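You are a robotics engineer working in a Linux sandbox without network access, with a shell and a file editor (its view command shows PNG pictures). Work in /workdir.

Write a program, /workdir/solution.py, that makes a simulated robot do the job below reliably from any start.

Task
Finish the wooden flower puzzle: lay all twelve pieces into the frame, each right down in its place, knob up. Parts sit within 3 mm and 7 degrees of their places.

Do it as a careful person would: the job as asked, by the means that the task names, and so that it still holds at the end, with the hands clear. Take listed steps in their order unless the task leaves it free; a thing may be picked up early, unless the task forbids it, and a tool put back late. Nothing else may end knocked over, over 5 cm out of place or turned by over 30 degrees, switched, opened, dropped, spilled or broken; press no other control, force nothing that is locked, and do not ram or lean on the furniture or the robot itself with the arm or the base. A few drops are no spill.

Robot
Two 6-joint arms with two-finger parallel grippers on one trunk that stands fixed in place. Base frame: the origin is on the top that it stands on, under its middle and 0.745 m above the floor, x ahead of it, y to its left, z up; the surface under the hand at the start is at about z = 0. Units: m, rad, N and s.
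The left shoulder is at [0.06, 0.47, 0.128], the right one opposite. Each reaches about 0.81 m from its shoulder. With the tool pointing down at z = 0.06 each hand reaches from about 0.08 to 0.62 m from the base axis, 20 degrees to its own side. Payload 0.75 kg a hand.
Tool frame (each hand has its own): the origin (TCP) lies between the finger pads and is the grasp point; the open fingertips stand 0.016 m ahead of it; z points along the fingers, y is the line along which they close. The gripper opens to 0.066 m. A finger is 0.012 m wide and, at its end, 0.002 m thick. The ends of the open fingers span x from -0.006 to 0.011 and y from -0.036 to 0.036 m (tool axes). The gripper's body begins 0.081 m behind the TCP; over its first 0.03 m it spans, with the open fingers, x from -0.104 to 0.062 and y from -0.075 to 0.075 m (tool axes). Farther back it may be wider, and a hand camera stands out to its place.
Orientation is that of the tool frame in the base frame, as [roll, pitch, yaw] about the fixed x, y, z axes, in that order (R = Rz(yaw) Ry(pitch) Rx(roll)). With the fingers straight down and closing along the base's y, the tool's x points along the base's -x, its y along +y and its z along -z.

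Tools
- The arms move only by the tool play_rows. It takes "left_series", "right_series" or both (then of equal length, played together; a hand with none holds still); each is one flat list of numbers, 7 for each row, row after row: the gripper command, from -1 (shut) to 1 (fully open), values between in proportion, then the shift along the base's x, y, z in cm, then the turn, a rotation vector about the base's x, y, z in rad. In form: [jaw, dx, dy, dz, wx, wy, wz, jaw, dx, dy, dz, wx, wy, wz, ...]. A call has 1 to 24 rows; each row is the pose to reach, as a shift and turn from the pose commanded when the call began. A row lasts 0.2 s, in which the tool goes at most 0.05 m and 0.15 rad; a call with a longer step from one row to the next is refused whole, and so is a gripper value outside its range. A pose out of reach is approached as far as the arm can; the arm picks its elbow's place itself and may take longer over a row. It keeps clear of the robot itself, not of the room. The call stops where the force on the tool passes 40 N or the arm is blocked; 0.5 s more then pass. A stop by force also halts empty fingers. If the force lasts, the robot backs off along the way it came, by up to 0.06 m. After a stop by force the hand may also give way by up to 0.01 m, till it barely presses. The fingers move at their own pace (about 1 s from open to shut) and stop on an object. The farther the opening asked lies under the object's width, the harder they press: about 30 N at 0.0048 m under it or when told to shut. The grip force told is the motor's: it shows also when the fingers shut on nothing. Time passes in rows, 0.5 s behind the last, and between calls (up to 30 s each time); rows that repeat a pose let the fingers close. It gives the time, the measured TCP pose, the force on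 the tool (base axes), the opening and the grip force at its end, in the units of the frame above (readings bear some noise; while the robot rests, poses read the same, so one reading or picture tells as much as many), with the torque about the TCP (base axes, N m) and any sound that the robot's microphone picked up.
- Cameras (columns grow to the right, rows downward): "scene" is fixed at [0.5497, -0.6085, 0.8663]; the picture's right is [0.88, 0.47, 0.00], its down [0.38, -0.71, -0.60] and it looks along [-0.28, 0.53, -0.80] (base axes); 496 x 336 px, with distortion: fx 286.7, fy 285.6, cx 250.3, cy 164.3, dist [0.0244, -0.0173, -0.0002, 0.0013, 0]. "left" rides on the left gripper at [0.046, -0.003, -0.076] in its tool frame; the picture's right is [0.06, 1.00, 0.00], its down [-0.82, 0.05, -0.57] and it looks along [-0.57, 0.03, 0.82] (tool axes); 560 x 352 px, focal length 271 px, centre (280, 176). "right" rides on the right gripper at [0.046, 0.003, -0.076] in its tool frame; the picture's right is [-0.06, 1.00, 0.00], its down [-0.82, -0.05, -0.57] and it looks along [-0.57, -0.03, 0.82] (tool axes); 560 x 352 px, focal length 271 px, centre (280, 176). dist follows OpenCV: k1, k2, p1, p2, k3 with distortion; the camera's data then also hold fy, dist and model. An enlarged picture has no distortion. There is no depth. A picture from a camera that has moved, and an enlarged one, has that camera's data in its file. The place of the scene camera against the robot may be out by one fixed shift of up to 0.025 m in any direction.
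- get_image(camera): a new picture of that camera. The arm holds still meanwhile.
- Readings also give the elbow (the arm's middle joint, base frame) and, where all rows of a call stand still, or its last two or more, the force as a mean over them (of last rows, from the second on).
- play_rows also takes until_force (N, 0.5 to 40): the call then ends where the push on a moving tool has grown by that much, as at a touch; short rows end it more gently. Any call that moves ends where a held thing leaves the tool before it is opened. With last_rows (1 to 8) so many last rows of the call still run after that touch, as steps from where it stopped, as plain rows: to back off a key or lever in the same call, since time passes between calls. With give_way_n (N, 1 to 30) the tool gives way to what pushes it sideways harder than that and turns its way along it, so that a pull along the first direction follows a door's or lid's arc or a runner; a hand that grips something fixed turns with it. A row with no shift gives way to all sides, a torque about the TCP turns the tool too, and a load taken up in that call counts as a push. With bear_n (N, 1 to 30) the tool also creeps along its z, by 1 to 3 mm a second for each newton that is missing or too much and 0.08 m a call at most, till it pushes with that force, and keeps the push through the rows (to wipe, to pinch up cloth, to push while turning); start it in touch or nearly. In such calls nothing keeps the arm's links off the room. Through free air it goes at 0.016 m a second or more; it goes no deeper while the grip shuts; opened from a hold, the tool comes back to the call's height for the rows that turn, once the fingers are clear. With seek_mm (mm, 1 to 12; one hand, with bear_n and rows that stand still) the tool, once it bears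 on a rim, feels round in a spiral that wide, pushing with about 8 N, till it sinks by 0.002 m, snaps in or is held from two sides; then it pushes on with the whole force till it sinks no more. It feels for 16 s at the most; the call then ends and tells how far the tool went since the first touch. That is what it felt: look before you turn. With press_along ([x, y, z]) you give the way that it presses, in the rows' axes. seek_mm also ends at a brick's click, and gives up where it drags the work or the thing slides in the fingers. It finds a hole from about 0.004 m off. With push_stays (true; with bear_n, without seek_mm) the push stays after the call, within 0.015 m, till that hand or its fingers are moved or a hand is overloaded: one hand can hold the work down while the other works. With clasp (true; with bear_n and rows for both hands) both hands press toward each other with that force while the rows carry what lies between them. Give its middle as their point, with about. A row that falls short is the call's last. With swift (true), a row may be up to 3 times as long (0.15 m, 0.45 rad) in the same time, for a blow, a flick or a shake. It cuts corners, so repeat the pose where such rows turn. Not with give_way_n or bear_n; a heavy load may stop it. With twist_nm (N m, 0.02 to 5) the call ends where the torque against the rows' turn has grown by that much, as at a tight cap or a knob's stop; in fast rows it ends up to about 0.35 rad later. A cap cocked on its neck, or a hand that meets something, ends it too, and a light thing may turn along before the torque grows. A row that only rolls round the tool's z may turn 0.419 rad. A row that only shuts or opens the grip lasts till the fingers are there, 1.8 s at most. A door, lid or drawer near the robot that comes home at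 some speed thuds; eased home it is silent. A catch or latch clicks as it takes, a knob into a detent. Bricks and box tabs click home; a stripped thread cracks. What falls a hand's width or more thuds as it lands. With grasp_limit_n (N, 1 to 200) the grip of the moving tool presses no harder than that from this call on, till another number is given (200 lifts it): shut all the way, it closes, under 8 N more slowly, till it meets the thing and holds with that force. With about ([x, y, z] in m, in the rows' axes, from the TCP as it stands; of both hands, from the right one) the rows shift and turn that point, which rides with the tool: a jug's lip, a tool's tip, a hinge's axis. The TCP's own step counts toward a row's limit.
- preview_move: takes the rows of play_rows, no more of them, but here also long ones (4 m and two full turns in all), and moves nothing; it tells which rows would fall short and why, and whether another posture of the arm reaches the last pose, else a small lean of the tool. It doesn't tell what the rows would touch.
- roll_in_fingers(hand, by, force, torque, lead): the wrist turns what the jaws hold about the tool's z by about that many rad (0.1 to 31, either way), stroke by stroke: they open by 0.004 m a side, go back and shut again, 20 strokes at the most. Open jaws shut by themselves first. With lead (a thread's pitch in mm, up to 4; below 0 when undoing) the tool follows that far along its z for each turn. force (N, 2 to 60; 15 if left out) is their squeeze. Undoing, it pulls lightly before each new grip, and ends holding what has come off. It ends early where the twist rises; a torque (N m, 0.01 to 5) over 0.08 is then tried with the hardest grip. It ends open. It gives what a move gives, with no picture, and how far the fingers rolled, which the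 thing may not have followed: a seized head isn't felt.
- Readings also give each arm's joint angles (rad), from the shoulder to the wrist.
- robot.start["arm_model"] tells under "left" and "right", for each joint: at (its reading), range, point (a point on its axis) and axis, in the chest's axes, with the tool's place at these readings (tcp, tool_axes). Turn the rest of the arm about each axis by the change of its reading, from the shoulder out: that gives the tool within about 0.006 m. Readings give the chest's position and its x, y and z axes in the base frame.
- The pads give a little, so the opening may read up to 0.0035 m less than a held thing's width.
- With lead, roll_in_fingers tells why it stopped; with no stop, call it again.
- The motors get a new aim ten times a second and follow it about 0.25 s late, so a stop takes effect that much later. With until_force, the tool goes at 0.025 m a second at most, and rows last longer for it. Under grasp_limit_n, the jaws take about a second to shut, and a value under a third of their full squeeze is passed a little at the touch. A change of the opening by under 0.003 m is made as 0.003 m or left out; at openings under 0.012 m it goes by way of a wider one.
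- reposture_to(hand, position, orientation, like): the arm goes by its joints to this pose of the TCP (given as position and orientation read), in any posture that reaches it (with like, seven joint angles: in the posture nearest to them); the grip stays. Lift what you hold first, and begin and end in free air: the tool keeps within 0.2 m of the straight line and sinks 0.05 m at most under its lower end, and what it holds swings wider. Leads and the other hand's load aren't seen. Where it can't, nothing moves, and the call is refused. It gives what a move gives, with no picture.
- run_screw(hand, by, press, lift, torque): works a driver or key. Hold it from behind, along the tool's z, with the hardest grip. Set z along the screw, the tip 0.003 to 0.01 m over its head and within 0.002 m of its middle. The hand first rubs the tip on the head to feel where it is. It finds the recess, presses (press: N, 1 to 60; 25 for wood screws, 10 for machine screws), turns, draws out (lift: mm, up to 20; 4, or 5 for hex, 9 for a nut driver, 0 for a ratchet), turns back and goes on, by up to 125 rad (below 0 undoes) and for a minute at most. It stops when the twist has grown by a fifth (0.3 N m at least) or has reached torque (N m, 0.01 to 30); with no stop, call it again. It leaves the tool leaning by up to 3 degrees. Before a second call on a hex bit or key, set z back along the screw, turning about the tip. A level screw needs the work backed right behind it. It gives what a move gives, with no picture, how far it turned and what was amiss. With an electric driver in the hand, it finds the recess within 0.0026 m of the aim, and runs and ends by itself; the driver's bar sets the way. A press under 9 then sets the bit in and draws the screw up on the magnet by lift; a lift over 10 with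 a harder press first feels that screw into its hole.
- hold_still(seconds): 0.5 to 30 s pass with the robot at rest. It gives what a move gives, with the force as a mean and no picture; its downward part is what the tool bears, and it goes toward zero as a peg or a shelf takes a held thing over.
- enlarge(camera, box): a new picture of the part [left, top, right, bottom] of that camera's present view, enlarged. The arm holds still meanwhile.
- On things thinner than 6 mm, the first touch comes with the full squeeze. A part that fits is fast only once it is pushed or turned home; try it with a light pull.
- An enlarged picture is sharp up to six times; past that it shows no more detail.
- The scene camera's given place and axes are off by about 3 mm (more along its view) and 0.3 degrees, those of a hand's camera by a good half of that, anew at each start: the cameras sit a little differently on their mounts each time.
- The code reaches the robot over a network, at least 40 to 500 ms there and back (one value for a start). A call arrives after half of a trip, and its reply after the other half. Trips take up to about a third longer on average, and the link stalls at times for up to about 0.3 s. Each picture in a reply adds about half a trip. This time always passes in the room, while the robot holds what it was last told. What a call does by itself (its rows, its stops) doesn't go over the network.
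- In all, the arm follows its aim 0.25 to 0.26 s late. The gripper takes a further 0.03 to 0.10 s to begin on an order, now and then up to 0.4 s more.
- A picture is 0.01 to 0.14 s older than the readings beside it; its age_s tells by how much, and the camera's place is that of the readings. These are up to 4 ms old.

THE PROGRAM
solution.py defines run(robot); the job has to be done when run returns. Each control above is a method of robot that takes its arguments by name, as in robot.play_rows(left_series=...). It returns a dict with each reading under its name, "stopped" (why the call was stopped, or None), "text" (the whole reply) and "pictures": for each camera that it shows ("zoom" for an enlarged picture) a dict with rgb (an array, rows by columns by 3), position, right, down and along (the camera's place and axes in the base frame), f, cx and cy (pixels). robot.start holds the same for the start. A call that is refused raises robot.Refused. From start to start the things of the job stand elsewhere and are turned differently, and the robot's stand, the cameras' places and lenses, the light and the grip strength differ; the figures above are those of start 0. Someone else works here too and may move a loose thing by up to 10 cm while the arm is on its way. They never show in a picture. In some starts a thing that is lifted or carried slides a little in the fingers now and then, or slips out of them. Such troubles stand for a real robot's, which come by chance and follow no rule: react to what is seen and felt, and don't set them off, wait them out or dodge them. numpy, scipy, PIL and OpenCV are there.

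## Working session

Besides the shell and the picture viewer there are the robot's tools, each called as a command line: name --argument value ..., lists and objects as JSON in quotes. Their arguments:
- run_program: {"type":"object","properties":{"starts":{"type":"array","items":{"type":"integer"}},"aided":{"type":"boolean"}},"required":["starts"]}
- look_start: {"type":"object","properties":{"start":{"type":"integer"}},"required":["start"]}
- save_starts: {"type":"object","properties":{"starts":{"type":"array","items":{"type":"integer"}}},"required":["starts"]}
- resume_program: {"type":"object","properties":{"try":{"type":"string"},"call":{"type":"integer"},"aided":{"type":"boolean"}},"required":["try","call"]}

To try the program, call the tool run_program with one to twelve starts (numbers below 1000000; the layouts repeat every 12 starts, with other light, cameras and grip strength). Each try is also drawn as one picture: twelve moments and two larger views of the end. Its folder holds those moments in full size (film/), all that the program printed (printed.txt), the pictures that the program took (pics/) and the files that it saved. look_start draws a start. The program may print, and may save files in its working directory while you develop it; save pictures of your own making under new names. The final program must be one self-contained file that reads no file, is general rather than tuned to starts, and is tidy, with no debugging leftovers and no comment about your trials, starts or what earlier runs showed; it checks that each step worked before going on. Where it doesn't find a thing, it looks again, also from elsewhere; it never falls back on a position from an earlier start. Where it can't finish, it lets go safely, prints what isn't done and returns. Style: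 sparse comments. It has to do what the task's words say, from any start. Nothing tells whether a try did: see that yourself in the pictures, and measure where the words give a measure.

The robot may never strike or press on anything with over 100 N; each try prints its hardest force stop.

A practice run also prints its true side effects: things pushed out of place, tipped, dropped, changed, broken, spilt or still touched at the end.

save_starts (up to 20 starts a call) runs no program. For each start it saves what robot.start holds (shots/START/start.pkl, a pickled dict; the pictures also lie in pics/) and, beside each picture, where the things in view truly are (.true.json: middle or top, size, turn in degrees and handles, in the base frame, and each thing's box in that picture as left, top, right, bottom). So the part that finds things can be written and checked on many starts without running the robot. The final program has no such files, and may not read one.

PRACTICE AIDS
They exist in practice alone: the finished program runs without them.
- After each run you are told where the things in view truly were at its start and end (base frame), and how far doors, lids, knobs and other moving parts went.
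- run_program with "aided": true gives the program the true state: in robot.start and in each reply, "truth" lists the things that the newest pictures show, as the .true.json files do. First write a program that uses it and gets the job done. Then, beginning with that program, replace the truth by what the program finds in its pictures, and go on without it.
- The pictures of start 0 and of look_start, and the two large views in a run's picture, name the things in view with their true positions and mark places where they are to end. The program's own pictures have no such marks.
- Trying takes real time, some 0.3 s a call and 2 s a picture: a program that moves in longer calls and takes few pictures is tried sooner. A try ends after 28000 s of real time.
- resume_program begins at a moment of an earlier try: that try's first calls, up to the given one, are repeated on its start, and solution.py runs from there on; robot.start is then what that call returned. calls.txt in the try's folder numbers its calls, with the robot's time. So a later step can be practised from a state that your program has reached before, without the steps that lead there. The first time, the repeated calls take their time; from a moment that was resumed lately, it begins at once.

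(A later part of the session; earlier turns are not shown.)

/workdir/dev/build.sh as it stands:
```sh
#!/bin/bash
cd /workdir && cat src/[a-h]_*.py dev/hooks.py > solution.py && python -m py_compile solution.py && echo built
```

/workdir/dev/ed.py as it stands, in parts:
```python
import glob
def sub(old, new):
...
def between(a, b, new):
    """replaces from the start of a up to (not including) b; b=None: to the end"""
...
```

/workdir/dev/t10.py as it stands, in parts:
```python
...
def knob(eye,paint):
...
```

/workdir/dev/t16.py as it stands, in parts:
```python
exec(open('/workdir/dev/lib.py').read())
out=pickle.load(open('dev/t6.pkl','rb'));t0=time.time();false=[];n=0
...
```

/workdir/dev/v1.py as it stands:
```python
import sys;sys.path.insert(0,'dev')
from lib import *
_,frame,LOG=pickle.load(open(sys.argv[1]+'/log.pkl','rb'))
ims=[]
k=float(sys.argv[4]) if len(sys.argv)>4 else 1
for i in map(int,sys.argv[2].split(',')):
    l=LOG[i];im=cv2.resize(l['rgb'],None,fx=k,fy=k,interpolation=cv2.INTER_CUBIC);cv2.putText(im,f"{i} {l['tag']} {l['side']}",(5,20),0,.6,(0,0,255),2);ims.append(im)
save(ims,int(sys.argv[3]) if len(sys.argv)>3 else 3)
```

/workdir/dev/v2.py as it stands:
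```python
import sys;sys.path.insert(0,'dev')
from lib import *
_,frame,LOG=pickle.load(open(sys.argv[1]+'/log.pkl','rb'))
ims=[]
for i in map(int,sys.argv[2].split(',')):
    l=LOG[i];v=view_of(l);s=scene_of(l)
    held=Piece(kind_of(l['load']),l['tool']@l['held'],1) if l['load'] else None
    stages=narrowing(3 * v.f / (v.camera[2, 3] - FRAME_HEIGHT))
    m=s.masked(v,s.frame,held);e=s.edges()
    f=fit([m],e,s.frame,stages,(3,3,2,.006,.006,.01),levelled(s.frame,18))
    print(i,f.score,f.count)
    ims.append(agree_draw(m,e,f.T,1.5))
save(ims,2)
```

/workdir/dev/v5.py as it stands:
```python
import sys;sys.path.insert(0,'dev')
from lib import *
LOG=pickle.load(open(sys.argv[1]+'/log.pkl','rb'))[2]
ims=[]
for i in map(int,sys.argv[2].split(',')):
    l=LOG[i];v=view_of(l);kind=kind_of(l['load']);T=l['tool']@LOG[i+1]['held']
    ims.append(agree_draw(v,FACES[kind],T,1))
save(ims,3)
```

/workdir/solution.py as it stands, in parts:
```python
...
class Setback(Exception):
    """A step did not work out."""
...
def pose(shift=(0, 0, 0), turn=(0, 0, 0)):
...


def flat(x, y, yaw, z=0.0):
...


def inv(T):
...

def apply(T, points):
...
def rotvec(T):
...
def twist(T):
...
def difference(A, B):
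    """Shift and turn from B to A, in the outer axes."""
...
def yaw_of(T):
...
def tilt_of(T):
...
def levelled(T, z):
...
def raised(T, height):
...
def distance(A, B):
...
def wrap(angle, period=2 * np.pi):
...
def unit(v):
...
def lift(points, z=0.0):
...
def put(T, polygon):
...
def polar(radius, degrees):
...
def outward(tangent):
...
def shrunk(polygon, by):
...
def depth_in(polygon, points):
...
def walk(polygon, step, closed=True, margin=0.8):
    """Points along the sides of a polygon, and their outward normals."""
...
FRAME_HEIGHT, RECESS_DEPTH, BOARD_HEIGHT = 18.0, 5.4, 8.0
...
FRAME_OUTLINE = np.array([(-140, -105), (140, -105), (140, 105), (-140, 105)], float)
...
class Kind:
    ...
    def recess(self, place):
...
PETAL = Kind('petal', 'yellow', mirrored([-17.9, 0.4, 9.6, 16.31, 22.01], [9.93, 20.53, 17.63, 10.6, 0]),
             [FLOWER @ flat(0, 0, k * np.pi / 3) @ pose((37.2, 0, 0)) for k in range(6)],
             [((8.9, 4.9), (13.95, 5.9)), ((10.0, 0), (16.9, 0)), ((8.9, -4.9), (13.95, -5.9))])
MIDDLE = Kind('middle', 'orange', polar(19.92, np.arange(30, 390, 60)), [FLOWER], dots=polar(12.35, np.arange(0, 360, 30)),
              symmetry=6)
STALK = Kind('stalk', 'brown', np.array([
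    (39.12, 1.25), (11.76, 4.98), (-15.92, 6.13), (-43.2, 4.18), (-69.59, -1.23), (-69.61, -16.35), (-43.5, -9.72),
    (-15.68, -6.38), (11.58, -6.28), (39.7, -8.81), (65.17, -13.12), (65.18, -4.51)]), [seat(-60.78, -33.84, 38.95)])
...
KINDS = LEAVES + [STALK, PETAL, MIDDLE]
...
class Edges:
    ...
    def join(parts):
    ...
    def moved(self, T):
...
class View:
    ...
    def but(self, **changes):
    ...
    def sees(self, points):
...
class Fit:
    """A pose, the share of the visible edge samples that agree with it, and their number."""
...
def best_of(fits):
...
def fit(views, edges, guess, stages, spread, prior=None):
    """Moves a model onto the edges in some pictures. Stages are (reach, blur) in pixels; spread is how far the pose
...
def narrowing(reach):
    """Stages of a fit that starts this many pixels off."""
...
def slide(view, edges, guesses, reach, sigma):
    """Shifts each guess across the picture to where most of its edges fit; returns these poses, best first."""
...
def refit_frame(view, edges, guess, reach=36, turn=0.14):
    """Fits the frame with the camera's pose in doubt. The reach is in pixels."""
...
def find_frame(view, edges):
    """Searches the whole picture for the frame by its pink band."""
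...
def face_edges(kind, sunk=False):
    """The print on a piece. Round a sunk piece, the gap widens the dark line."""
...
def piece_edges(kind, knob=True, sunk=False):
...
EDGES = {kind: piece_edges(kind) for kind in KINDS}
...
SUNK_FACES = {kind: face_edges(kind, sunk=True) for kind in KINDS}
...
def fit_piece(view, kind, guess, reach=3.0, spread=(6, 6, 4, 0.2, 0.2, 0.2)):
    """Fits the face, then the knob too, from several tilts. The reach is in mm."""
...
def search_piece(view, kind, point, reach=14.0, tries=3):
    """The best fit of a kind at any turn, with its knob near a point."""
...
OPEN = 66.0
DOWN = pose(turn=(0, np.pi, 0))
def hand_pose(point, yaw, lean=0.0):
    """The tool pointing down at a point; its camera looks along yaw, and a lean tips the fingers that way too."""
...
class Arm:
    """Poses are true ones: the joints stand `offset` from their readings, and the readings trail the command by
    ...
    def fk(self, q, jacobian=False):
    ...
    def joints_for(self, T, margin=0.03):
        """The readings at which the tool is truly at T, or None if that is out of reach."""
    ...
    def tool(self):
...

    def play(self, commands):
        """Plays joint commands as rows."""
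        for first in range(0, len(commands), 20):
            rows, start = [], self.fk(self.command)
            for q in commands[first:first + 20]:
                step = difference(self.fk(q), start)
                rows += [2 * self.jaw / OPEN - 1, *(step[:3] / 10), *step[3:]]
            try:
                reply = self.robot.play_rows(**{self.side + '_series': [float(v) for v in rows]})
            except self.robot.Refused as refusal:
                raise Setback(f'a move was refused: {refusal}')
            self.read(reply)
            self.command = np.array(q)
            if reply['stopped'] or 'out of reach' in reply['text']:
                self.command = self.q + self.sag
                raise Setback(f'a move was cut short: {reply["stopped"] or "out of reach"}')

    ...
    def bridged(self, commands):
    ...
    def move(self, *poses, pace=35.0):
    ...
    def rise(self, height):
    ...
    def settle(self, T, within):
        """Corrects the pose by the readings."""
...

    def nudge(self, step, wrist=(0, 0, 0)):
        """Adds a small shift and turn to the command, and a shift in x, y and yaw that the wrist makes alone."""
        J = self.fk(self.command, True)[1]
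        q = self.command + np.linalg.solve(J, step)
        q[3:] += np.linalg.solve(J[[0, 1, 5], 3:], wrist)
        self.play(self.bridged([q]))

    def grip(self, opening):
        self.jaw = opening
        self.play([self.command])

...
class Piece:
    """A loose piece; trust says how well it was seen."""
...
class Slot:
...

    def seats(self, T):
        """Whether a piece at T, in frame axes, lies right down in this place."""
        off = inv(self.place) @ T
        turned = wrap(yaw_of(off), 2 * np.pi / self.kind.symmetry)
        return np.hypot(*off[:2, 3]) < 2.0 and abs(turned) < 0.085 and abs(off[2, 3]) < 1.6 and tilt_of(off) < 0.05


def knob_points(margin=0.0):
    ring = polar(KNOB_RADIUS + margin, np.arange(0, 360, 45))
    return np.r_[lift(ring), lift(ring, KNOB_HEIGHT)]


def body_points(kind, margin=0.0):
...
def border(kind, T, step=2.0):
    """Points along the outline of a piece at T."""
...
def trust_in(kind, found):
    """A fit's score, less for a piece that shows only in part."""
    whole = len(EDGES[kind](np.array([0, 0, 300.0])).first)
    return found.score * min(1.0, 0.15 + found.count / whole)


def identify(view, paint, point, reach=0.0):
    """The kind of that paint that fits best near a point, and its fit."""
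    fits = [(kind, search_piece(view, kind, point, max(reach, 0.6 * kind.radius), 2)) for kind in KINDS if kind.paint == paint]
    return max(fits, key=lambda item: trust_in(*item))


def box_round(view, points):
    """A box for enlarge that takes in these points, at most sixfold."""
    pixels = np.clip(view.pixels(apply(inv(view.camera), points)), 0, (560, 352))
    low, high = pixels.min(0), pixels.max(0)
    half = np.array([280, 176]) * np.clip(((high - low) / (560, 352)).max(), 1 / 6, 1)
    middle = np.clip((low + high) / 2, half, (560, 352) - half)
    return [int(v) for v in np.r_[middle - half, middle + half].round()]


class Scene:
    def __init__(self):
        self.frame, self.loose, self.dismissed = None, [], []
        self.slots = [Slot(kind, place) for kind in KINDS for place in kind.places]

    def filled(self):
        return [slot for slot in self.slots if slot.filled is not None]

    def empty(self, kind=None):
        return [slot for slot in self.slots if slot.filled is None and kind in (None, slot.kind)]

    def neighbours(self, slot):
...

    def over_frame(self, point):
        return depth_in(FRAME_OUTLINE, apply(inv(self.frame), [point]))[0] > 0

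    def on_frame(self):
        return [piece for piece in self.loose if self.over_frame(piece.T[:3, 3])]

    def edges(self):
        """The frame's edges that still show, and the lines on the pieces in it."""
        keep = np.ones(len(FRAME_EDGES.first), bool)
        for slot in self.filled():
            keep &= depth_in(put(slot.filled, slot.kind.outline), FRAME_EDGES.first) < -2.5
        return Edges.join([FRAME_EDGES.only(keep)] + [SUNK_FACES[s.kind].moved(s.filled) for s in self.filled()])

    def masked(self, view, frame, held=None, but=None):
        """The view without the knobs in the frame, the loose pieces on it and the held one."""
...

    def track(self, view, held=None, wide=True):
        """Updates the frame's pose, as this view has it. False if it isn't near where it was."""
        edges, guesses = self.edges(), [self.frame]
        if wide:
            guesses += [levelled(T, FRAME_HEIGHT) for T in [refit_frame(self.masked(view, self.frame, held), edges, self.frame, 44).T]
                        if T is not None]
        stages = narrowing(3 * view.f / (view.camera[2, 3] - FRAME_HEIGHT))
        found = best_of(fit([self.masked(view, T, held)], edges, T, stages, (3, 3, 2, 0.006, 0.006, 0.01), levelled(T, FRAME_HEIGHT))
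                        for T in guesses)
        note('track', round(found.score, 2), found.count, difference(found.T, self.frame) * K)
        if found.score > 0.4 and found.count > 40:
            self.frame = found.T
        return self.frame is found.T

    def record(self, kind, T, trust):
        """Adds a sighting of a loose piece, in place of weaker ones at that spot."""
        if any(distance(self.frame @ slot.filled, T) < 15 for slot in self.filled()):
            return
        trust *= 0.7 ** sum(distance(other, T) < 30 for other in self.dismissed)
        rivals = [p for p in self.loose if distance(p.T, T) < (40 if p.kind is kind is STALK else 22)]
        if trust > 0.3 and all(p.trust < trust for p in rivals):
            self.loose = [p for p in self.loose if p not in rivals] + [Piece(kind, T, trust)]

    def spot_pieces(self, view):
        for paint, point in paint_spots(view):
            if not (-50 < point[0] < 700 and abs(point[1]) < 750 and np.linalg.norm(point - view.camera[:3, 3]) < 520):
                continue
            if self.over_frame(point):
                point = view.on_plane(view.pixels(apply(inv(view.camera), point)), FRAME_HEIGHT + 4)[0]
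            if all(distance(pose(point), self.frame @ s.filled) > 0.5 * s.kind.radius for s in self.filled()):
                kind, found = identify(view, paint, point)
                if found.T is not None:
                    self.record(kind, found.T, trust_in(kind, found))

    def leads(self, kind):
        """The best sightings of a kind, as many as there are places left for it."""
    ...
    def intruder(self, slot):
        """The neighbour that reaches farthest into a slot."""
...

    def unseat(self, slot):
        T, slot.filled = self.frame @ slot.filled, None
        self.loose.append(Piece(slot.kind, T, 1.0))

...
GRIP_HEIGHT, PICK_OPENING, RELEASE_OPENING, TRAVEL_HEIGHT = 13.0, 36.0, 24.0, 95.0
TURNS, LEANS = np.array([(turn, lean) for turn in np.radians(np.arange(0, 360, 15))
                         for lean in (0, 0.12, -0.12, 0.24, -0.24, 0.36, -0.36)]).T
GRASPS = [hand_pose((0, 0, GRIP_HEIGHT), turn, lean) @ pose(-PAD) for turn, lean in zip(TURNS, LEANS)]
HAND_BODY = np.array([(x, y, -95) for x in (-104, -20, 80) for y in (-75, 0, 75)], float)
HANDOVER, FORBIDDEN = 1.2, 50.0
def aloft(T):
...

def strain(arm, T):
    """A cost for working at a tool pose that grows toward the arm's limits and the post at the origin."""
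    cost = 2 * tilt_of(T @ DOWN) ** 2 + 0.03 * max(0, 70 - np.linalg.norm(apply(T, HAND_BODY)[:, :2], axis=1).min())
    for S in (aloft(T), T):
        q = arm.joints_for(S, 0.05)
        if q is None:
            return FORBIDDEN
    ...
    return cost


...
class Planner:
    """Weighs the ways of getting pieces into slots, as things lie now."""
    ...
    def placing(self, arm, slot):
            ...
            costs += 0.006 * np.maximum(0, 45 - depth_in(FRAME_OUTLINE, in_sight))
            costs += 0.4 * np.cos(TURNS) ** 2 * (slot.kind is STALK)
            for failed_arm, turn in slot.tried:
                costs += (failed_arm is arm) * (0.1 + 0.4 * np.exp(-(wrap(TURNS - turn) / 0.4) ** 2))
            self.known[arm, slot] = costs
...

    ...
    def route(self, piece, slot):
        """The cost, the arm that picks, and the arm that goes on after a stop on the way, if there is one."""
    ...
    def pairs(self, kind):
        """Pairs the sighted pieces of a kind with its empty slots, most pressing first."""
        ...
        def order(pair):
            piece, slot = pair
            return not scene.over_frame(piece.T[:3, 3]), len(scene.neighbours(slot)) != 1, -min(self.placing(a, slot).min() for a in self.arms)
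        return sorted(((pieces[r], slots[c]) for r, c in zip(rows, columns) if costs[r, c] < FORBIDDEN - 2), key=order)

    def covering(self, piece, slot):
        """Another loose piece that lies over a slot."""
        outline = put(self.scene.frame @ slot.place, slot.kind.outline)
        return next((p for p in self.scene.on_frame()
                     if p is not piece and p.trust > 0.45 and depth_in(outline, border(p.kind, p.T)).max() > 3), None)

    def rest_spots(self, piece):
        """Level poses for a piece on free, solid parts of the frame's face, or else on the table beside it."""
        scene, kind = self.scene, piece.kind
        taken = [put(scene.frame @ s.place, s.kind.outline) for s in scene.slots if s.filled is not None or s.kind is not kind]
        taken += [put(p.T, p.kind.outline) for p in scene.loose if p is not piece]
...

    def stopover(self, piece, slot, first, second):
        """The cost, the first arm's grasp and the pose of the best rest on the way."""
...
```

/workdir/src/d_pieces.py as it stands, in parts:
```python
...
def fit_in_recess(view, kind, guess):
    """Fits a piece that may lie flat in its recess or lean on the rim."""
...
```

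```bash
cd /workdir && python - <<'EOF'
import sys;sys.path.insert(0,'dev')
from ed import *
# ---- arm
between('    def nudge(self, step','    def grip(','''    def nudge(self, shift, turn=(0, 0, 0)):
        """Adds a small shift and turn to the command."""
        self.play(self.bridged([self.command + np.linalg.solve(self.fk(self.command, True)[1], np.r_[shift, turn])]))

    def swivel(self, shifts):
        """Takes the tool through small shifts in x, y and yaw, by the wrist alone."""
        wrist = self.fk(self.command, True)[1][[0, 1, 5], 3:]
        self.play(self.bridged([self.command + np.r_[0, 0, 0, np.linalg.solve(wrist, shift)] for shift in shifts]))

''')
# ---- scene
between('    def seats(self, T):','\n\ndef knob_points','''    def misfit(self, T):
        """How far a piece at T, in frame axes, is from lying right down in this place. Under 1 it does."""
        off = inv(self.place) @ T
        turned, heights = wrap(yaw_of(off), 2 * np.pi / self.kind.symmetry), apply(off, lift(self.kind.outline))[:, 2]
        return max(np.hypot(*off[:2, 3]) / 2.4, abs(turned) / 0.09, np.abs(heights).max() / 2.2)
''')
sub("whole = len(EDGES[kind](np.array([0, 0, 300.0])).first)","whole = len(piece_edges(kind)(np.array([0, 0, 300.0])).first)")
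between('def identify(','def box_round','''def identify(view, paint, point, sunk, reach=0.0):
    """The kind of that paint that fits best near a point, and its fit."""
    fits = [(kind, search_piece(view, kind, point, sunk, max(reach, 0.6 * kind.radius), 2)) for kind in KINDS if kind.paint == paint]
    return max(fits, key=lambda item: trust_in(*item))


''')
sub('''class Scene:
''','''def box_round_piece(view, kind, T):
    return box_round(view, apply(T, np.r_[body_points(kind, 5), knob_points()]))


class Scene:
''')
sub('''    def empty(self, kind=None):''','''    def unchecked(self):
        return [slot for slot in self.filled() if not slot.checked]

    def empty(self, kind=None):''')
sub('''    def over_frame(self, point):
        return depth_in(FRAME_OUTLINE, apply(inv(self.frame), [point]))[0] > 0

    def on_frame(self):
        return [piece for piece in self.loose if self.over_frame(piece.T[:3, 3])]
''','''    def doubt_neighbours(self, T):
        for slot in self.filled():
            slot.checked &= distance(self.frame @ slot.filled, T) > 45

    def over_frame(self, T):
        return depth_in(FRAME_OUTLINE, apply(inv(self.frame), [T[:3, 3]]))[0] > 0

    def on_frame(self):
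        return [piece for piece in self.loose if self.over_frame(piece.T)]

    def move_frame(self, T):
        for piece in self.on_frame():
            piece.T = T @ inv(self.frame) @ piece.T
        self.frame = T
''')
sub("[SUNK_FACES[s.kind].moved(s.filled) for s in self.filled()]","[face_edges(s.kind, True).moved(s.filled) for s in self.filled()]")
between('    def track(self, view','    def record(','''    def track(self, views, held=None):
        """Updates the frame's pose, as these views from one spot have it. False if it isn't near where it was."""
        view, edges, guesses = views[0], self.edges(), [self.frame]
        if len(views) == 1:
            farther = refit_frame(self.masked(view, self.frame, held), edges, self.frame, 44).T
            guesses += [] if farther is None else [levelled(farther, FRAME_HEIGHT)]
        stages, spread = narrowing(3 * view.f / (view.camera[2, 3] - FRAME_HEIGHT)), (3, 3, 2, 0.006, 0.006, 0.01)
        found = best_of(fit([self.masked(v, T, held) for v in views], edges, T, stages, spread, levelled(T, FRAME_HEIGHT))
                        for T in guesses)
        note('track', len(views), round(found.score, 2), found.count, difference(found.T, self.frame) * K)
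        if found.count < 40 or found.score < 0.3 + 4 / found.count:
            return False
        self.move_frame(found.T)
        return True

''')
sub('''            if self.over_frame(point):
''','''            sunk = self.over_frame(pose(point))
            if sunk:
''')
sub("kind, found = identify(view, paint, point)\n","kind, found = identify(view, paint, point, sunk)\n")
sub('''    def unseat(self, slot):
        T, slot.filled = self.frame @ slot.filled, None
''','''    def seat(self, slot, T):
        slot.filled, slot.checked = levelled(T, slot.place[2, 3]), True
        outline = put(self.frame @ T, slot.kind.outline)
        self.loose = [p for p in self.loose if p.trust == 1 or depth_in(outline, [p.T[:2, 3]])[0] < 0]

    def unseat(self, slot):
        T, slot.filled, slot.checked = self.frame @ slot.filled, None, False
''')
# ---- planner
sub('''    """A cost for working at a tool pose that grows toward the arm's limits and the post at the origin."""
    cost = 2 * tilt_of(T @ DOWN) ** 2 + 0.03 * max(0, 70 - np.linalg.norm(apply(T, HAND_BODY)[:, :2], axis=1).min())
''','''    """A cost for working at a tool pose that grows toward the arm's limits, its foot and the post at the origin."""
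    cost = 2 * tilt_of(T @ DOWN) ** 2 + 0.03 * max(0, 70 - np.linalg.norm(apply(T, HAND_BODY)[:, :2], axis=1).min())
    cost += 0.1 * max(0, 212 - np.linalg.norm(apply(T, (0, 0, -60)) - arm.points[1] * (1, 1, 0)))
''')
sub('''            costs += 0.4 * np.cos(TURNS) ** 2 * (slot.kind is STALK)
''','''            costs += 0.4 * np.cos(TURNS) ** 2 * (slot.kind is STALK)
            costs += 0.25 * np.sin(yaw_of(T) + TURNS - arm.bearing(T)) ** 2
''')
sub('''    def play(self, commands):''','''    def bearing(self, T):
        x, y = T[:2, 3] - self.points[1, :2]
        return np.arctan2(y, x)

    def play(self, commands):''')
sub("return not scene.over_frame(piece.T[:3, 3]), len(scene.neighbours(slot)) != 1, -min(self.placing(a, slot).min() for a in self.arms)",
"""hardness = min(self.placing(arm, slot).min() for arm in self.arms)
            return not scene.over_frame(piece.T), len(scene.neighbours(slot)) != 1, -hardness""")
sub("depth_in(outline, border(p.kind, p.T)).max() > 3), None)","depth_in(outline, border(p.kind, p.T)).max() > 0.3), None)")
sub("taken = [put(scene.frame @ s.place, s.kind.outline) for s in scene.slots if s.filled is not None or s.kind is not kind]",
    "taken = [put(scene.frame @ s.place, s.kind.outline) for s in scene.slots if s.filled is not None or s.kind is not kind or s.tried]")
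EOF
cat > src/h_job.py <<'EOF'
# ---------------------------------------------------------------- lowering a piece


class Descent:
    """Lowers a held piece onto a goal in small steps, steering by the readings. The long joints keep their line only
    while they move, so the fine steering is left to the wrist."""

    def __init__(self, arm, kind, held, goal):
        self.arm, self.kind, self.held, self.goal = arm, kind, held, goal
        self.out = unit(goal[:2, 3] - arm.points[1, :2])
        self.aside = outward(self.out)
        self.free_forces = []

    @property
    def error(self):
        return difference(self.arm.tool @ self.held, self.goal)

    @property
    def height(self):
        return self.error[2]

    @property
    def load(self):
        return self.arm.upward_force - np.median(self.free_forces[-5:])

    def outward_trim(self):
        return -0.5 * (self.error[:2] @ self.out) * self.out

    def side_trim(self):
        """The shift across the arm and the turn that are still needed, each large enough to get past friction."""
        errors = np.array([self.error[:2] @ self.aside, self.error[5] * self.kind.radius])
        aside, turn = -np.sign(errors) * np.maximum(0.9 * np.abs(errors), (0.35, 0.002 * self.kind.radius)) * (np.abs(errors) > 0.25)
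        return np.r_[aside * self.aside, turn / self.kind.radius]

    def approach(self, height):
        """Through free air, with the whole arm."""
        for _ in range(30):
            trim, tilt = self.side_trim(), self.error[3:5]
            self.arm.nudge((*(trim[:2] + self.outward_trim()), -2.5), (*(-0.7 * tilt * (np.hypot(*tilt) > 0.012)), trim[2]))
            trace(self, 'a')
            if self.free_forces and self.load > 9:
                raise Setback('the piece met something on its way down')
            self.free_forces.append(self.arm.upward_force)
            if self.height < height and len(self.free_forces) > 2:
                return

    def lower(self, clear):
        """Goes down to the height `clear`, at which the piece can't touch yet, and keeps it over its goal."""
        trims = 0
        for _ in range(40):
            before = self.height
            if self.load > 8 or before < clear:
                return
            if trims < 12 and self.side_trim().any():
                self.arm.swivel([self.side_trim()])
                trims += 1
                trace(self, 't')
            else:
                self.arm.nudge((*self.outward_trim(), -1.3))
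                trace(self, 'l')
                if self.height < before - 0.5:
                    self.free_forces.append(self.arm.upward_force)

    def press(self):
        """Goes straight down till the piece bears on something."""
        for _ in range(24):
            if self.load < 3:
                self.arm.nudge((0, 0, -1.3))
                trace(self, 'p')

    def rub(self, radius):
        """Rubs the piece round in a circle, so that it finds its recess."""
        ring = polar(radius, np.arange(0, 361, 40))
        turns = 0.4 * radius / self.kind.radius * np.sin(np.pi / 2 * np.arange(len(ring)))
        self.arm.swivel([*np.c_[ring, turns], np.zeros(3)])
        trace(self, 'r')

    def ease(self):
        """Takes most of the load off."""
        for _ in range(4):
            if self.load > 1.5:
                self.arm.nudge((0, 0, 1.2))
                trace(self, 'e')

    def push(self, goal):
        """Slides the piece along the floor of its recess, as far toward another goal as it goes."""
        self.goal, way = goal, goal[:2, 0]
        for _ in range(6):
            if self.error[:2] @ way < -0.4:
                self.arm.swivel([self.side_trim() + (*self.outward_trim(), 0)])
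                trace(self, 'h')


# ---------------------------------------------------------------- the job

HALVES = [0, 0, 280, 176], [280, 0, 560, 176]
MOST_TRIES = 12


class Job:
    def __init__(self, robot):
        self.arms = [Arm(robot, 'right'), Arm(robot, 'left')]
        self.scene, self.active = Scene(), None
        self.load, self.held = None, None
        self.survey_turns = [0.0, -0.9, 0.9, -1.8, 0.0, 1.8, -0.4]
        self.calibrated = self.reviewed = False

    # ------------------------------------------------------------ getting about

    def park(self, arm):
        self.go(arm, hand_pose((280, arm.sign * 400, 220), 0))

    def use(self, arm):
        if self.active not in (None, arm):
            self.park(self.active)
        self.active = arm

    def go(self, arm, T):
        """Goes to a tool pose by way of the travelling height."""
        here = arm.tool
        near = distance(here, T) < 12 and np.linalg.norm(rotvec(T @ inv(here))) < 0.2
        way = [] if near else [aloft(S) for S in (here, T) if S[2, 3] < TRAVEL_HEIGHT - 10]
        arm.move(*[S for S in way if arm.joints_for(S, 0.0) is not None], T)

    def go_and_look(self, arm, target, height, turn=0.0, aside=0.0):
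        """A view of a target from a pose in reach, beside the fingers or between them."""
        radial = arm.bearing(target)
        for back in (0, 30, -30, 60, 100, 150):
            for yaw, lean in ((radial + turn, 0), (radial, 0), (radial, 0.2), (radial, -0.2), (radial, 0.35)):
                along = np.array([np.cos(yaw), np.sin(yaw)])
                spot = target[:2, 3] + along * (10 - back - lean * (height - 20)) + aside * outward(along)
                T = hand_pose((*spot, height), yaw, lean)
                if arm.joints_for(T, 0.08) is not None and nearness(arm, T) < 15:
                    self.go(arm, T)
                    return arm.look()
        raise Setback('that spot is out of reach')

    def nearest_arm(self, T):
        return min(self.arms, key=lambda arm: np.linalg.norm(T[:2, 3] - arm.points[1, :2]) - 80 * (arm is self.active))

    # ------------------------------------------------------------ looking round

    def search_frame(self, arm):
        """Returns a view that shows the frame, and its fit."""
        for x, y, yaw in ((350, 90, -1.57), (300, 60, -0.6), (380, 170, -1.2), (250, 80, -1.0), (330, 30, -2.0), (300, 200, -1.3),
                          (240, 120, -2.2), (450, 180, -1.6)):
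            T = hand_pose((x, arm.sign * y, 240), arm.sign * yaw, 0.1)
            if arm.joints_for(T) is None:
                continue
            self.go(arm, T)
            for box in (None, [130, 0, 430, 189]):
                view, edges = arm.look(box), self.scene.edges()
                found = find_frame(view, edges)
                if found.score < 0.45 and self.scene.frame is not None:
                    found = best_of([found, refit_frame(view, edges, self.scene.frame, 40 * view.zoom)])
                note('search', round(found.score, 2), found.count)
                if found.score > (0.35 if self.calibrated else 0.42) and found.count > 200:
                    return view, found
        raise Setback('the frame was not found')

    def sight_frame(self, arm, count):
        """Adds sightings of the frame from several poses to the calibration; returns its largest misfit."""
        scene, wanted = self.scene, len(arm.sightings) + count
        self.use(arm)
        view, found = self.search_frame(arm)
        arm.sightings.append((arm.q, inv(found.T) @ view.camera))
        scene.frame, misfit = calibrate(self.arms, found.T)
        way = scene.frame[:2, 3] - arm.points[1, :2]
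        spot = scene.frame[:2, 3] - unit(way) * max(20, np.linalg.norm(way) - 490)
        for turn, height, aside in ((1.3, 130, 0), (2.5, 100, 30), (0, 90, -30), (-1.3, 150, -20), (-2.5, 110, 20),
                                    (0.7, 170, 10), (-0.7, 100, 0), (-1.9, 160, 0), (1.9, 160, 0)):
            T = hand_pose((*(spot + aside * outward(unit(way))), height), arm.bearing(scene.frame) - arm.sign * turn)
            if len(arm.sightings) < wanted and arm.joints_for(T) is not None:
                self.go(arm, T)
                view = arm.look()
                found = refit_frame(view, scene.edges(), scene.frame)
                if found.score > 0.45 and found.count > 120:
                    arm.sightings.append((arm.q, inv(found.T) @ view.camera))
                    scene.frame, misfit = calibrate(self.arms, scene.frame)
        note('sighted', arm.side, len(arm.sightings), round(misfit, 2), scene.frame[:3, 3], arm.offset * 1e3)
        return misfit if len(arm.sightings) >= wanted - count // 3 else np.inf

    def calibrate(self):
        """The first arm looks again at the end, which tells whether the frame lay still all the while."""
        for arm in self.arms:
            arm.sightings, arm.offset, arm.mount = [], np.zeros(6), arm.read_mount
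            self.park(arm)
        if any(self.sight_frame(arm, count) > 3.0 for arm, count in zip(self.arms * 2, (6, 6, 1))):
            raise Setback('the views of the frame do not agree')
        self.calibrated = True

    def in_hand(self, arm):
        return self.load and Piece(self.load.kind, arm.tool @ self.held, 1.0)

    def locate_frame(self, arm, view):
        """Updates the frame's pose from a view, or else by a search from above. True if the view sufficed."""
        if self.scene.track([view], self.in_hand(arm)):
            return True
        self.scene.move_frame(levelled(self.search_frame(arm)[1].T, FRAME_HEIGHT))
        return False

    def survey(self, arm, turn):
        self.use(arm)
        for x, y in ((220, 170), (380, 170), (460, 300), (370, 330), (330, 480), (200, 300)) + ((300, 40), (400, 70)) * (turn != 0):
            T = hand_pose((x, arm.sign * y, 240), arm.sign * turn, -0.1)
            if arm.joints_for(T) is not None:
                self.go(arm, T)
                self.scene.spot_pieces(arm.look())
        note('survey', [(p.kind.name, float(round(p.trust, 2)), p.T[:2, 3].round().tolist()) for p in self.scene.loose])

    def inspect(self, arm, piece):
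        """Measures a piece from close by."""
        scene = self.scene
        for turn in (0.0, 1.0, -1.0):
            view, sunk = self.go_and_look(arm, piece.T, TRAVEL_HEIGHT, turn), scene.over_frame(piece.T)
            if sunk and not self.locate_frame(arm, view):
                continue
            guess = fit_piece(view, piece.kind, piece.T, sunk)
            kind, found = identify(view, piece.kind.paint, piece.T[:3, 3], sunk, 25)
            if trust_in(piece.kind, guess) > trust_in(kind, found) - 0.1 * sunk:
                kind, found = piece.kind, guess
            if found.score > 0.27:
                view = arm.look(box_round_piece(view, kind, found.T))
                found = best_of([fit_piece(view, kind, found.T, sunk), search_piece(view, kind, found.T[:3, 3], sunk, 8)]
                                + ([fit_in_recess(view, kind, found.T)] if sunk else []))
            note('inspect', kind.name, round(found.score, 2), found.count, found.T is not None and difference(found.T, piece.T) * K)
            if found.score > 0.42 and not scene.is_seated(kind, found.T):
                piece.kind, piece.T, piece.trust = kind, found.T, 1.0
                scene.loose = [p for p in scene.loose if p is piece or distance(p.T, piece.T) > 22]
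                return
        scene.loose.remove(piece)
        scene.dismissed.append(piece.T)
        scene.spot_pieces(self.go_and_look(arm, piece.T, 220))
        raise Setback(f'the {piece.kind.name} is not where it was')

    def check(self, slot):
        """Looks closely at a filled slot, and at other unchecked ones in sight. A piece that isn't right down in its
        place counts as loose again."""
        scene, doubts, best = self.scene, 0, Fit(slot.filled, 0.35)
        arm = self.nearest_arm(scene.frame @ slot.place)
        self.use(arm)
        for turn, aside in ((0, -45), (0, 45), (1.2, -45), (-1.2, 45), (1.2, 45), (-1.2, -45)):
            whole = self.go_and_look(arm, scene.frame @ slot.place, 105, turn, aside)
            if not self.locate_frame(arm, whole):
                continue
            for other in scene.unchecked():
                T = scene.frame @ other.filled
                if whole.sees(apply(T, lift(border(other.kind, np.eye(4))))).mean() < (0.5 if other is slot else 0.85):
                    continue
                view = scene.masked(arm.look(box_round_piece(whole, other.kind, T)), scene.frame, but=other)
                found = fit_in_recess(view.but(camera=inv(scene.frame) @ view.camera), other.kind, other.filled)
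                misfit = other.misfit(found.T) if found.score > 0.4 and found.count > 35 else None
                note('check' + '!' * (other is slot), other.kind.name, scene.slots.index(other), misfit and round(misfit, 2), round(found.score, 2), found.count, round(view.zoom, 1), found.T is not None and twist(inv(other.place) @ found.T) * K)
                if misfit is not None and misfit < 1:
                    scene.seat(other, found.T)
                elif other is slot:
                    doubts, best = doubts + (2 if misfit and misfit > 1.5 else 1), best_of([best, found])
            if slot.checked:
                return
            if doubts > 3:
                break
        slot.filled = best.T
        scene.unseat(slot)

    # ------------------------------------------------------------ handling

    def pick(self, arm, piece, grasp):
        """Takes a piece by its knob."""
        scene, kind, arm.jaw = self.scene, piece.kind, PICK_OPENING
        self.go(arm, piece.T @ pose((0, 0, 32)) @ grasp)
        for height in (32, 0):
            target = piece.T @ pose((0, 0, height)) @ grasp
            arm.move(raised(target, 3), pace=10)
            arm.settle(target, 3 if height else 1.5)
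            view = arm.look(box_round_piece(arm.sight(), kind, piece.T))
            found = fit_piece(view, kind, piece.T, scene.over_frame(piece.T), 4.0 if height else 2.0, (3, 3, 2, 0.05, 0.05, 0.05))
            note('pick', height, round(found.score, 2), found.count, twist(inv(piece.T) @ found.T) * K, twist(inv(arm.tool) @ target) * K)
            if found.score < 0.33:
                raise Setback(f'the {kind.name} is not under the hand')
            piece.T = found.T
        arm.settle(piece.T @ grasp, 2.0)
        self.held = inv(arm.tool) @ piece.T
        self.held[1, 3] = -self.held[1, 2] * GRIP_HEIGHT
        scene.doubt_neighbours(piece.T)
        self.reviewed = False
        arm.grip(0)
        if not arm.holds_knob:
            raise Setback('the fingers missed the knob')
        self.load = piece
        scene.loose.remove(piece)
        arm.move(piece.T @ pose((0, 0, 15)) @ grasp, aloft(piece.T @ grasp), pace=15)

    def measure_held(self, arm):
        """Measures how the piece sits in the fingers."""
        kind, T, sight = self.load.kind, arm.tool @ self.held, arm.sight()
        if not arm.holds_knob:
            raise Setback(f'the {kind.name} slipped out')
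        points = apply(T, lift(walk(shrunk(kind.outline, -5), 3)[0]))
        view = arm.look(box_round(sight, points[sight.sees(points)] if sight.sees(points).any() else points))
        face, stages, spread = piece_edges(kind, knob=False), narrowing(3 * view.f / 105), (3, 3, 3, 0.06, 0.06, 0.1)
        found = fit([view], face, T, stages, spread)
        if found.score < 0.5:
            slipped = [T @ pose((0, 0, z), (0, 0, yaw)) for z in (-7, -3, 0, 4) for yaw in np.linspace(-0.4, 0.4, 9)]
            starts = slide(view, face, slipped, view.f / 13, round(view.f / 250, 1))[:5]
            found = best_of([found] + [fit([view], face, S, stages, spread) for S in starts])
        new = inv(arm.tool) @ found.T
        note('held', round(found.score, 2), found.count, 'change', twist(inv(self.held) @ new) * K, 'knob', apply(new, (0, 0, GRIP_HEIGHT)), 'axis', new[:2, 2] * 1e3)
        if found.score < 0.33:
            raise Setback(f'the {kind.name} does not show in the fingers')
        self.held = new

    def hover(self, arm, place):
        """Brings the held piece over a place in the frame, and measures both."""
        for _ in range(3):
            before = self.scene.frame @ place
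            self.go(arm, raised(before, 45) @ inv(self.held))
            self.measure_held(arm)
            if self.locate_frame(arm, arm.look()) and distance(before, self.scene.frame @ place) < 12:
                return
        raise Setback('the frame does not show under the piece')

    def line_up(self, arm, place):
        """Brings the held piece close over a place in the frame; returns the descent that goes on from there."""
        scene = self.scene
        for last in (False, False, True):
            self.hover(arm, place)
            for height in (45, 31):
                arm.move(raised(scene.frame @ place, height) @ inv(self.held), pace=10)
            descent = Descent(arm, self.load.kind, self.held, scene.frame @ place)
            descent.approach(20)
            self.measure_held(arm)
            tracked = scene.track([arm.look(box) for box in HALVES], self.in_hand(arm))
            descent.held, descent.goal = self.held, scene.frame @ place
            if last or tracked and np.hypot(*descent.error[:2]) < 4 and np.linalg.norm(descent.error[3:]) < 0.06:
                return descent

    def insert(self, arm, slot, aim, home):
        """Lowers the held piece into its slot at `aim`, slides it to `home` and lets go."""
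        scene = self.scene
        for _ in range(3):
            descent = self.line_up(arm, aim)
            descent.lower(10)
            descent.press()
            for radius in (1.2, 1.8, 2.4):
                if descent.height > 2.3:
                    descent.rub(radius)
                    descent.press()
            trace(descent, None)
            if descent.height < 4.5:
                break
        descent.ease()
        if home is not None and descent.height < 3:
            descent.push(scene.frame @ home)
        trace(descent, None)
        slot.filled = levelled(inv(scene.frame) @ arm.tool @ self.held, slot.place[2, 3])
        scene.doubt_neighbours(scene.frame @ slot.place)
        self.release(arm)

    def set_down(self, arm, T):
        """Stands the held piece on whatever is under T."""
        self.go(arm, raised(T, 45) @ inv(self.held))
        arm.move(raised(T, 31) @ inv(self.held), pace=10)
        descent = Descent(arm, self.load.kind, self.held, T)
        descent.approach(14)
        descent.press()
        descent.ease()
        trace(descent, None)
        self.scene.loose.append(self.in_hand(arm))
        self.release(arm)

    def release(self, arm):
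        self.load = None
        arm.grip(RELEASE_OPENING)
        arm.rise(35)
        arm.jaw = OPEN

    def recover(self):
        """Empties the hand and takes it up. A piece that it has lost is looked for."""
        arm, piece = self.active, self.load
        if piece and arm.holds_knob:
            try:
                return self.set_down(arm, piece.T)
            except Setback as setback:
                print(f'Setback: {setback}')
        if arm.jaw == 0:
            self.release(arm)
        self.load = None
        if arm.tool[2, 3] < TRAVEL_HEIGHT - 10:
            arm.rise(TRAVEL_HEIGHT - arm.tool[2, 3])
        if piece:
            arm.jaw = OPEN
            self.scene.spot_pieces(self.go_and_look(arm, arm.tool, 200))

    # ------------------------------------------------------------ the course of the job

    def transfer(self, piece, slot, aside=False):
        """Takes a piece to its slot or, if need be, to a rest on the way there."""
        scene, kind = self.scene, slot.kind
        _, arm, second = Planner(self.arms, scene).route(piece, slot)
        self.use(arm)
        self.inspect(arm, piece)
        if piece.kind is not kind:
            return
        planner = Planner(self.arms, scene)
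        costs, turns = planner.direct(arm, piece, slot)
        direct = FORBIDDEN if aside else min(costs.min(), FORBIDDEN)
        note('=====', kind.name, scene.slots.index(slot), arm.side, round(costs.min(), 2), second and second.side, aside, np.degrees([TURNS[costs.argmin()], LEANS[costs.argmin()]]))
        if second or direct == FORBIDDEN:
            cost, grasp, rest = planner.stopover(piece, slot, arm, second or arm)
            if cost + 0.5 * HANDOVER < direct:
                rest = inv(scene.frame) @ rest
                self.pick(arm, piece, GRASPS[grasp])
                self.hover(arm, rest)
                return self.set_down(arm, scene.frame @ rest)
        grasp = costs.argmin()
        slot.tried.append((arm, TURNS[grasp] + turns[grasp]))
        if direct == FORBIDDEN:
            raise Setback(f'no grasp takes the {kind.name} to its place')
        self.pick(arm, piece, GRASPS[grasp])
        aim, room = scene.aim(slot)
        note('aim', twist(inv(slot.place) @ aim) * K, round(room, 2))
        self.insert(arm, slot, aim @ flat(0, 0, turns[grasp]), slot.place @ pose((0.8, 0, 0)) if kind is PETAL else None)

    def next_pair(self):
        """Pieces that lie on the frame come first, the flower's middle after its petals."""
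        scene, planner = self.scene, Planner(self.arms, self.scene)
        lying = [piece.kind for piece in scene.on_frame()]
        for kind in sorted(KINDS, key=lambda kind: kind not in lying):
            if kind is MIDDLE and scene.empty(PETAL):
                continue
            for piece, slot in planner.pairs(kind):
                if len(slot.tried) < MOST_TRIES:
                    return piece, slot

    def fill(self, piece, slot):
        """Takes a piece to its slot, or first makes room for it there."""
        scene = self.scene
        cover = scene.covering(piece, slot)
        if cover:
            self.transfer(cover, scene.empty(cover.kind)[0], aside=True)
        elif scene.neighbours(slot) and len(slot.tried) % 2 == 0 and scene.aim(slot)[1] < (0.4 if slot.tried else 0.1):
            note('INTRUDER', scene.slots.index(slot), scene.slots.index(scene.intruder(slot)), scene.aim(slot)[1])
            slot.tried.append((None, 0.0))
            scene.unseat(scene.intruder(slot))
        else:
            self.transfer(piece, slot)

    def search(self):
        """Looks for missing pieces, also in the slots that they were to go in."""
        scene, turn = self.scene, self.survey_turns.pop(0)
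        for arm in sorted(self.arms, key=lambda arm: arm is not self.active):
            self.survey(arm, turn)
        scene.loose += [Piece(slot.kind, scene.frame @ slot.place, 0.3) for slot in scene.empty() if slot.tried]

    def step(self):
        """Does the next thing that needs doing. False if there is none."""
        scene = self.scene
        if not self.calibrated:
            self.calibrate()
        elif scene.unchecked():
            self.check(min(scene.unchecked(), key=lambda slot: distance(scene.frame @ slot.place, self.active.tool)))
        elif pair := self.next_pair():
            self.fill(*pair)
        elif self.survey_turns and any(len(slot.tried) < MOST_TRIES for slot in scene.empty()):
            self.search()
        elif not self.reviewed:
            self.reviewed = True
            for slot in scene.slots:
                slot.checked = False
        else:
            return False
        return True

    def run(self):
        for _ in range(150):
            try:
                if not self.step():
                    break
            except Setback as setback:
                print(f'Setback: {setback}')
                note('SETBACK', setback)
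                try:
                    if self.active:
                        self.recover()
                except Setback as setback:
                    print(f'Setback: {setback}')
        try:
            self.use(None)
        except Setback as setback:
            print(f'Setback: {setback}')
        left = [slot.kind.name for slot in self.scene.slots if not slot.checked]
        print('Not done: ' + ', '.join(left) if left else 'All twelve pieces lie in their places.')


def run(robot):
    Job(robot).run()
EOF
python - <<'EOF'
import sys;sys.path.insert(0,'/workdir/dev')
from ed import *
between('    def covering(self','    def rest_spots','')
sub('''    def seat(self, slot, T):''','''    def covering(self, piece, slot):
        """Another loose piece that lies over a slot."""
        outline = put(self.frame @ slot.place, slot.kind.outline)
        others = [p for kind in KINDS for p in self.leads(kind) if p is not piece and p.trust > 0.45]
        return next((p for p in others if depth_in(outline, border(p.kind, p.T)).max() > 0.3), None)

    def seat(self, slot, T):''')
sub('''    def record(self, kind, T, trust):''','''    def is_seated(self, kind, T):
        """Whether a sighting is that of a piece in a filled slot."""
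        return any(distance(self.frame @ s.filled, T) < (5 if s.kind is kind else 8) for s in self.filled())

    def record(self, kind, T, trust):''')
sub('''        if any(distance(self.frame @ slot.filled, T) < 15 for slot in self.filled()):
''','''        if self.is_seated(kind, T):
''')
sub('''def strain(arm, T):
    """A cost for working at a tool pose that grows toward the arm's limits, its foot and the post at the origin."""
    cost = 2 * tilt_of(T @ DOWN) ** 2 + 0.03 * max(0, 70 - np.linalg.norm(apply(T, HAND_BODY)[:, :2], axis=1).min())
    cost += 0.1 * max(0, 212 - np.linalg.norm(apply(T, (0, 0, -60)) - arm.points[1] * (1, 1, 0)))
''','''def nearness(arm, T):
    """How far the hand comes into the room kept round the arm's foot and the post at the origin."""
    foot = 212 - np.linalg.norm(apply(T, (0, 0, -60)) - arm.points[1] * (1, 1, 0))
    return max(0, foot, 0.3 * (70 - np.linalg.norm(apply(T, HAND_BODY)[:, :2], axis=1).min()))


def strain(arm, T):
    """A cost for working at a tool pose that grows toward the arm's limits."""
    cost = 2 * tilt_of(T @ DOWN) ** 2 + 0.1 * nearness(arm, T)
''')
EOF
cat > dev/hooks.py <<'EOF'


import pickle, traceback, sys, time, os
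np.set_printoptions(precision=1,suppress=True,linewidth=220)
K=np.array([1,1,1,1e3,1e3,1e3])
LOG=[];NOTES=open('notes.txt','w');JOB=[];CLOCK=[0];TRUTH=[None];LOGF=open('log.pkl','wb');T0=time.time()
def note(*a): print(f'[{len(LOG)} {CLOCK[0]:.0f}s]',*a,file=NOTES,flush=True)
TR=[]
def trace(d,tag):
    if tag is None:
        note('descent',' '.join(TR),'| tilt',d.error[3:5]*1e3);TR.clear();return
    e=d.error;TR.append(f'{tag}({e[:2]@d.out:.1f} {e[:2]@d.aside:.1f} z{e[2]:.1f} y{e[5]*1e3:.0f} F{d.arm.upward_force:.0f})')
class Spy:
    def __init__(s,robot): s.robot=robot;s.start=robot.start;s.Refused=robot.Refused;s.n=0
    def __getattr__(s,name):
        def call(**k):
            r=getattr(s.robot,name)(**k);s.n+=1
            if name in('get_image','enlarge'): TRUTH[0]=r.get('truth')
            return r
        return call
_look=Arm.look
def look(self,box=None):
    v=_look(self,box);j=JOB[0];f=sys._getframe(1)
    while f.f_code.co_name in('go_and_look','<listcomp>'): f=f.f_back
    LOG.append(0)
    pickle.dump(dict(tag=f.f_code.co_name,side=self.side,png=cv2.imencode('.png',v.rgb)[1].tobytes(),f=v.f,cx=v.centre[0]+.5,cy=v.centre[1]+.5,camera=v.camera,mount=self.mount,opening=self.opening,q=self.q.copy(),tool=self.tool,
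      frame=j.scene.frame,filled=[s.filled for s in j.scene.slots],held=j.held,load=j.load and j.load.kind.name,loose=[(p.kind.name,p.T,p.trust) for p in j.scene.loose],truth=TRUTH[0],call=self.robot.n,time=CLOCK[0]),LOGF);LOGF.flush()
    return v
Arm.look=look
_read=Arm.read
def read(self,reply):
    CLOCK[0]=reply['time'];_read(self,reply)
    if reply.get('stopped') or 'out of reach' in reply.get('text',''): note('STOP',reply['text'][:700].replace('\n',' '))
    for line in reply.get('text','').split('\n'):
        if 'thud' in line or 'sound' in line.lower(): note('SOUND',line[:200])
Arm.read=read
def run(robot):
    JOB.append(Job(Spy(robot)))
    try: JOB[0].run()
    finally: note('END cpu',round(time.process_time()),'real',round(time.time()-T0),'calls',JOB[0].arms[0].robot.n)
EOF
cat >> dev/lib.py <<'EOF'
class Entry(dict):
    def __missing__(s,k):
        if k=='rgb': return cv2.imdecode(np.frombuffer(s['png'],'u1'),1)
        raise KeyError(k)
def load(run):
    if not run.startswith('runs'): run=glob.glob(f'/workdir/runs/{run}')[0]
    out=[];f=open(run+'/log.pkl','rb')
    while True:
        try: e=pickle.load(f)
        except Exception: return out
        if isinstance(e,tuple): return e[2]
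        out.append(Entry(e))
EOF
sed -i "s#^_,frame,LOG=pickle.load(open(sys.argv\[1\]+'/log.pkl','rb'))#LOG=load(sys.argv[1])#" dev/v1.py dev/v2.py dev/v5.py
cat > dev/x_rub.py <<'EOF'

_insert=Job.insert
def insert(self,arm,slot,aim,home):
    rng=np.random.default_rng(1)
    for k,r in enumerate((0,0,1.0,1.0,1.0,1.5,1.5,1.5,2.0,2.0)):
        d=self.line_up(arm,aim)
        off=polar(r,np.array([k*110.0]))[0]
        d.goal=pose((*(off[0]*d.out+off[1]*d.aside),0))@d.goal
        note('TRIAL',r,off)
        d.lower(10);d.press()
        for radius in (1.2,1.8,2.4):
            if d.height>2.3: d.rub(radius);d.press()
        trace(d,None);d.ease()
        arm.rise(20)
    raise SystemError('experiment over')
Job.insert=insert
EOF
dev/build.sh && cat dev/x_rub.py >> solution.py && python -m pyflakes solution.py 2>&1 | head
```

```text
built
python3.13: No module named pyflakes
```

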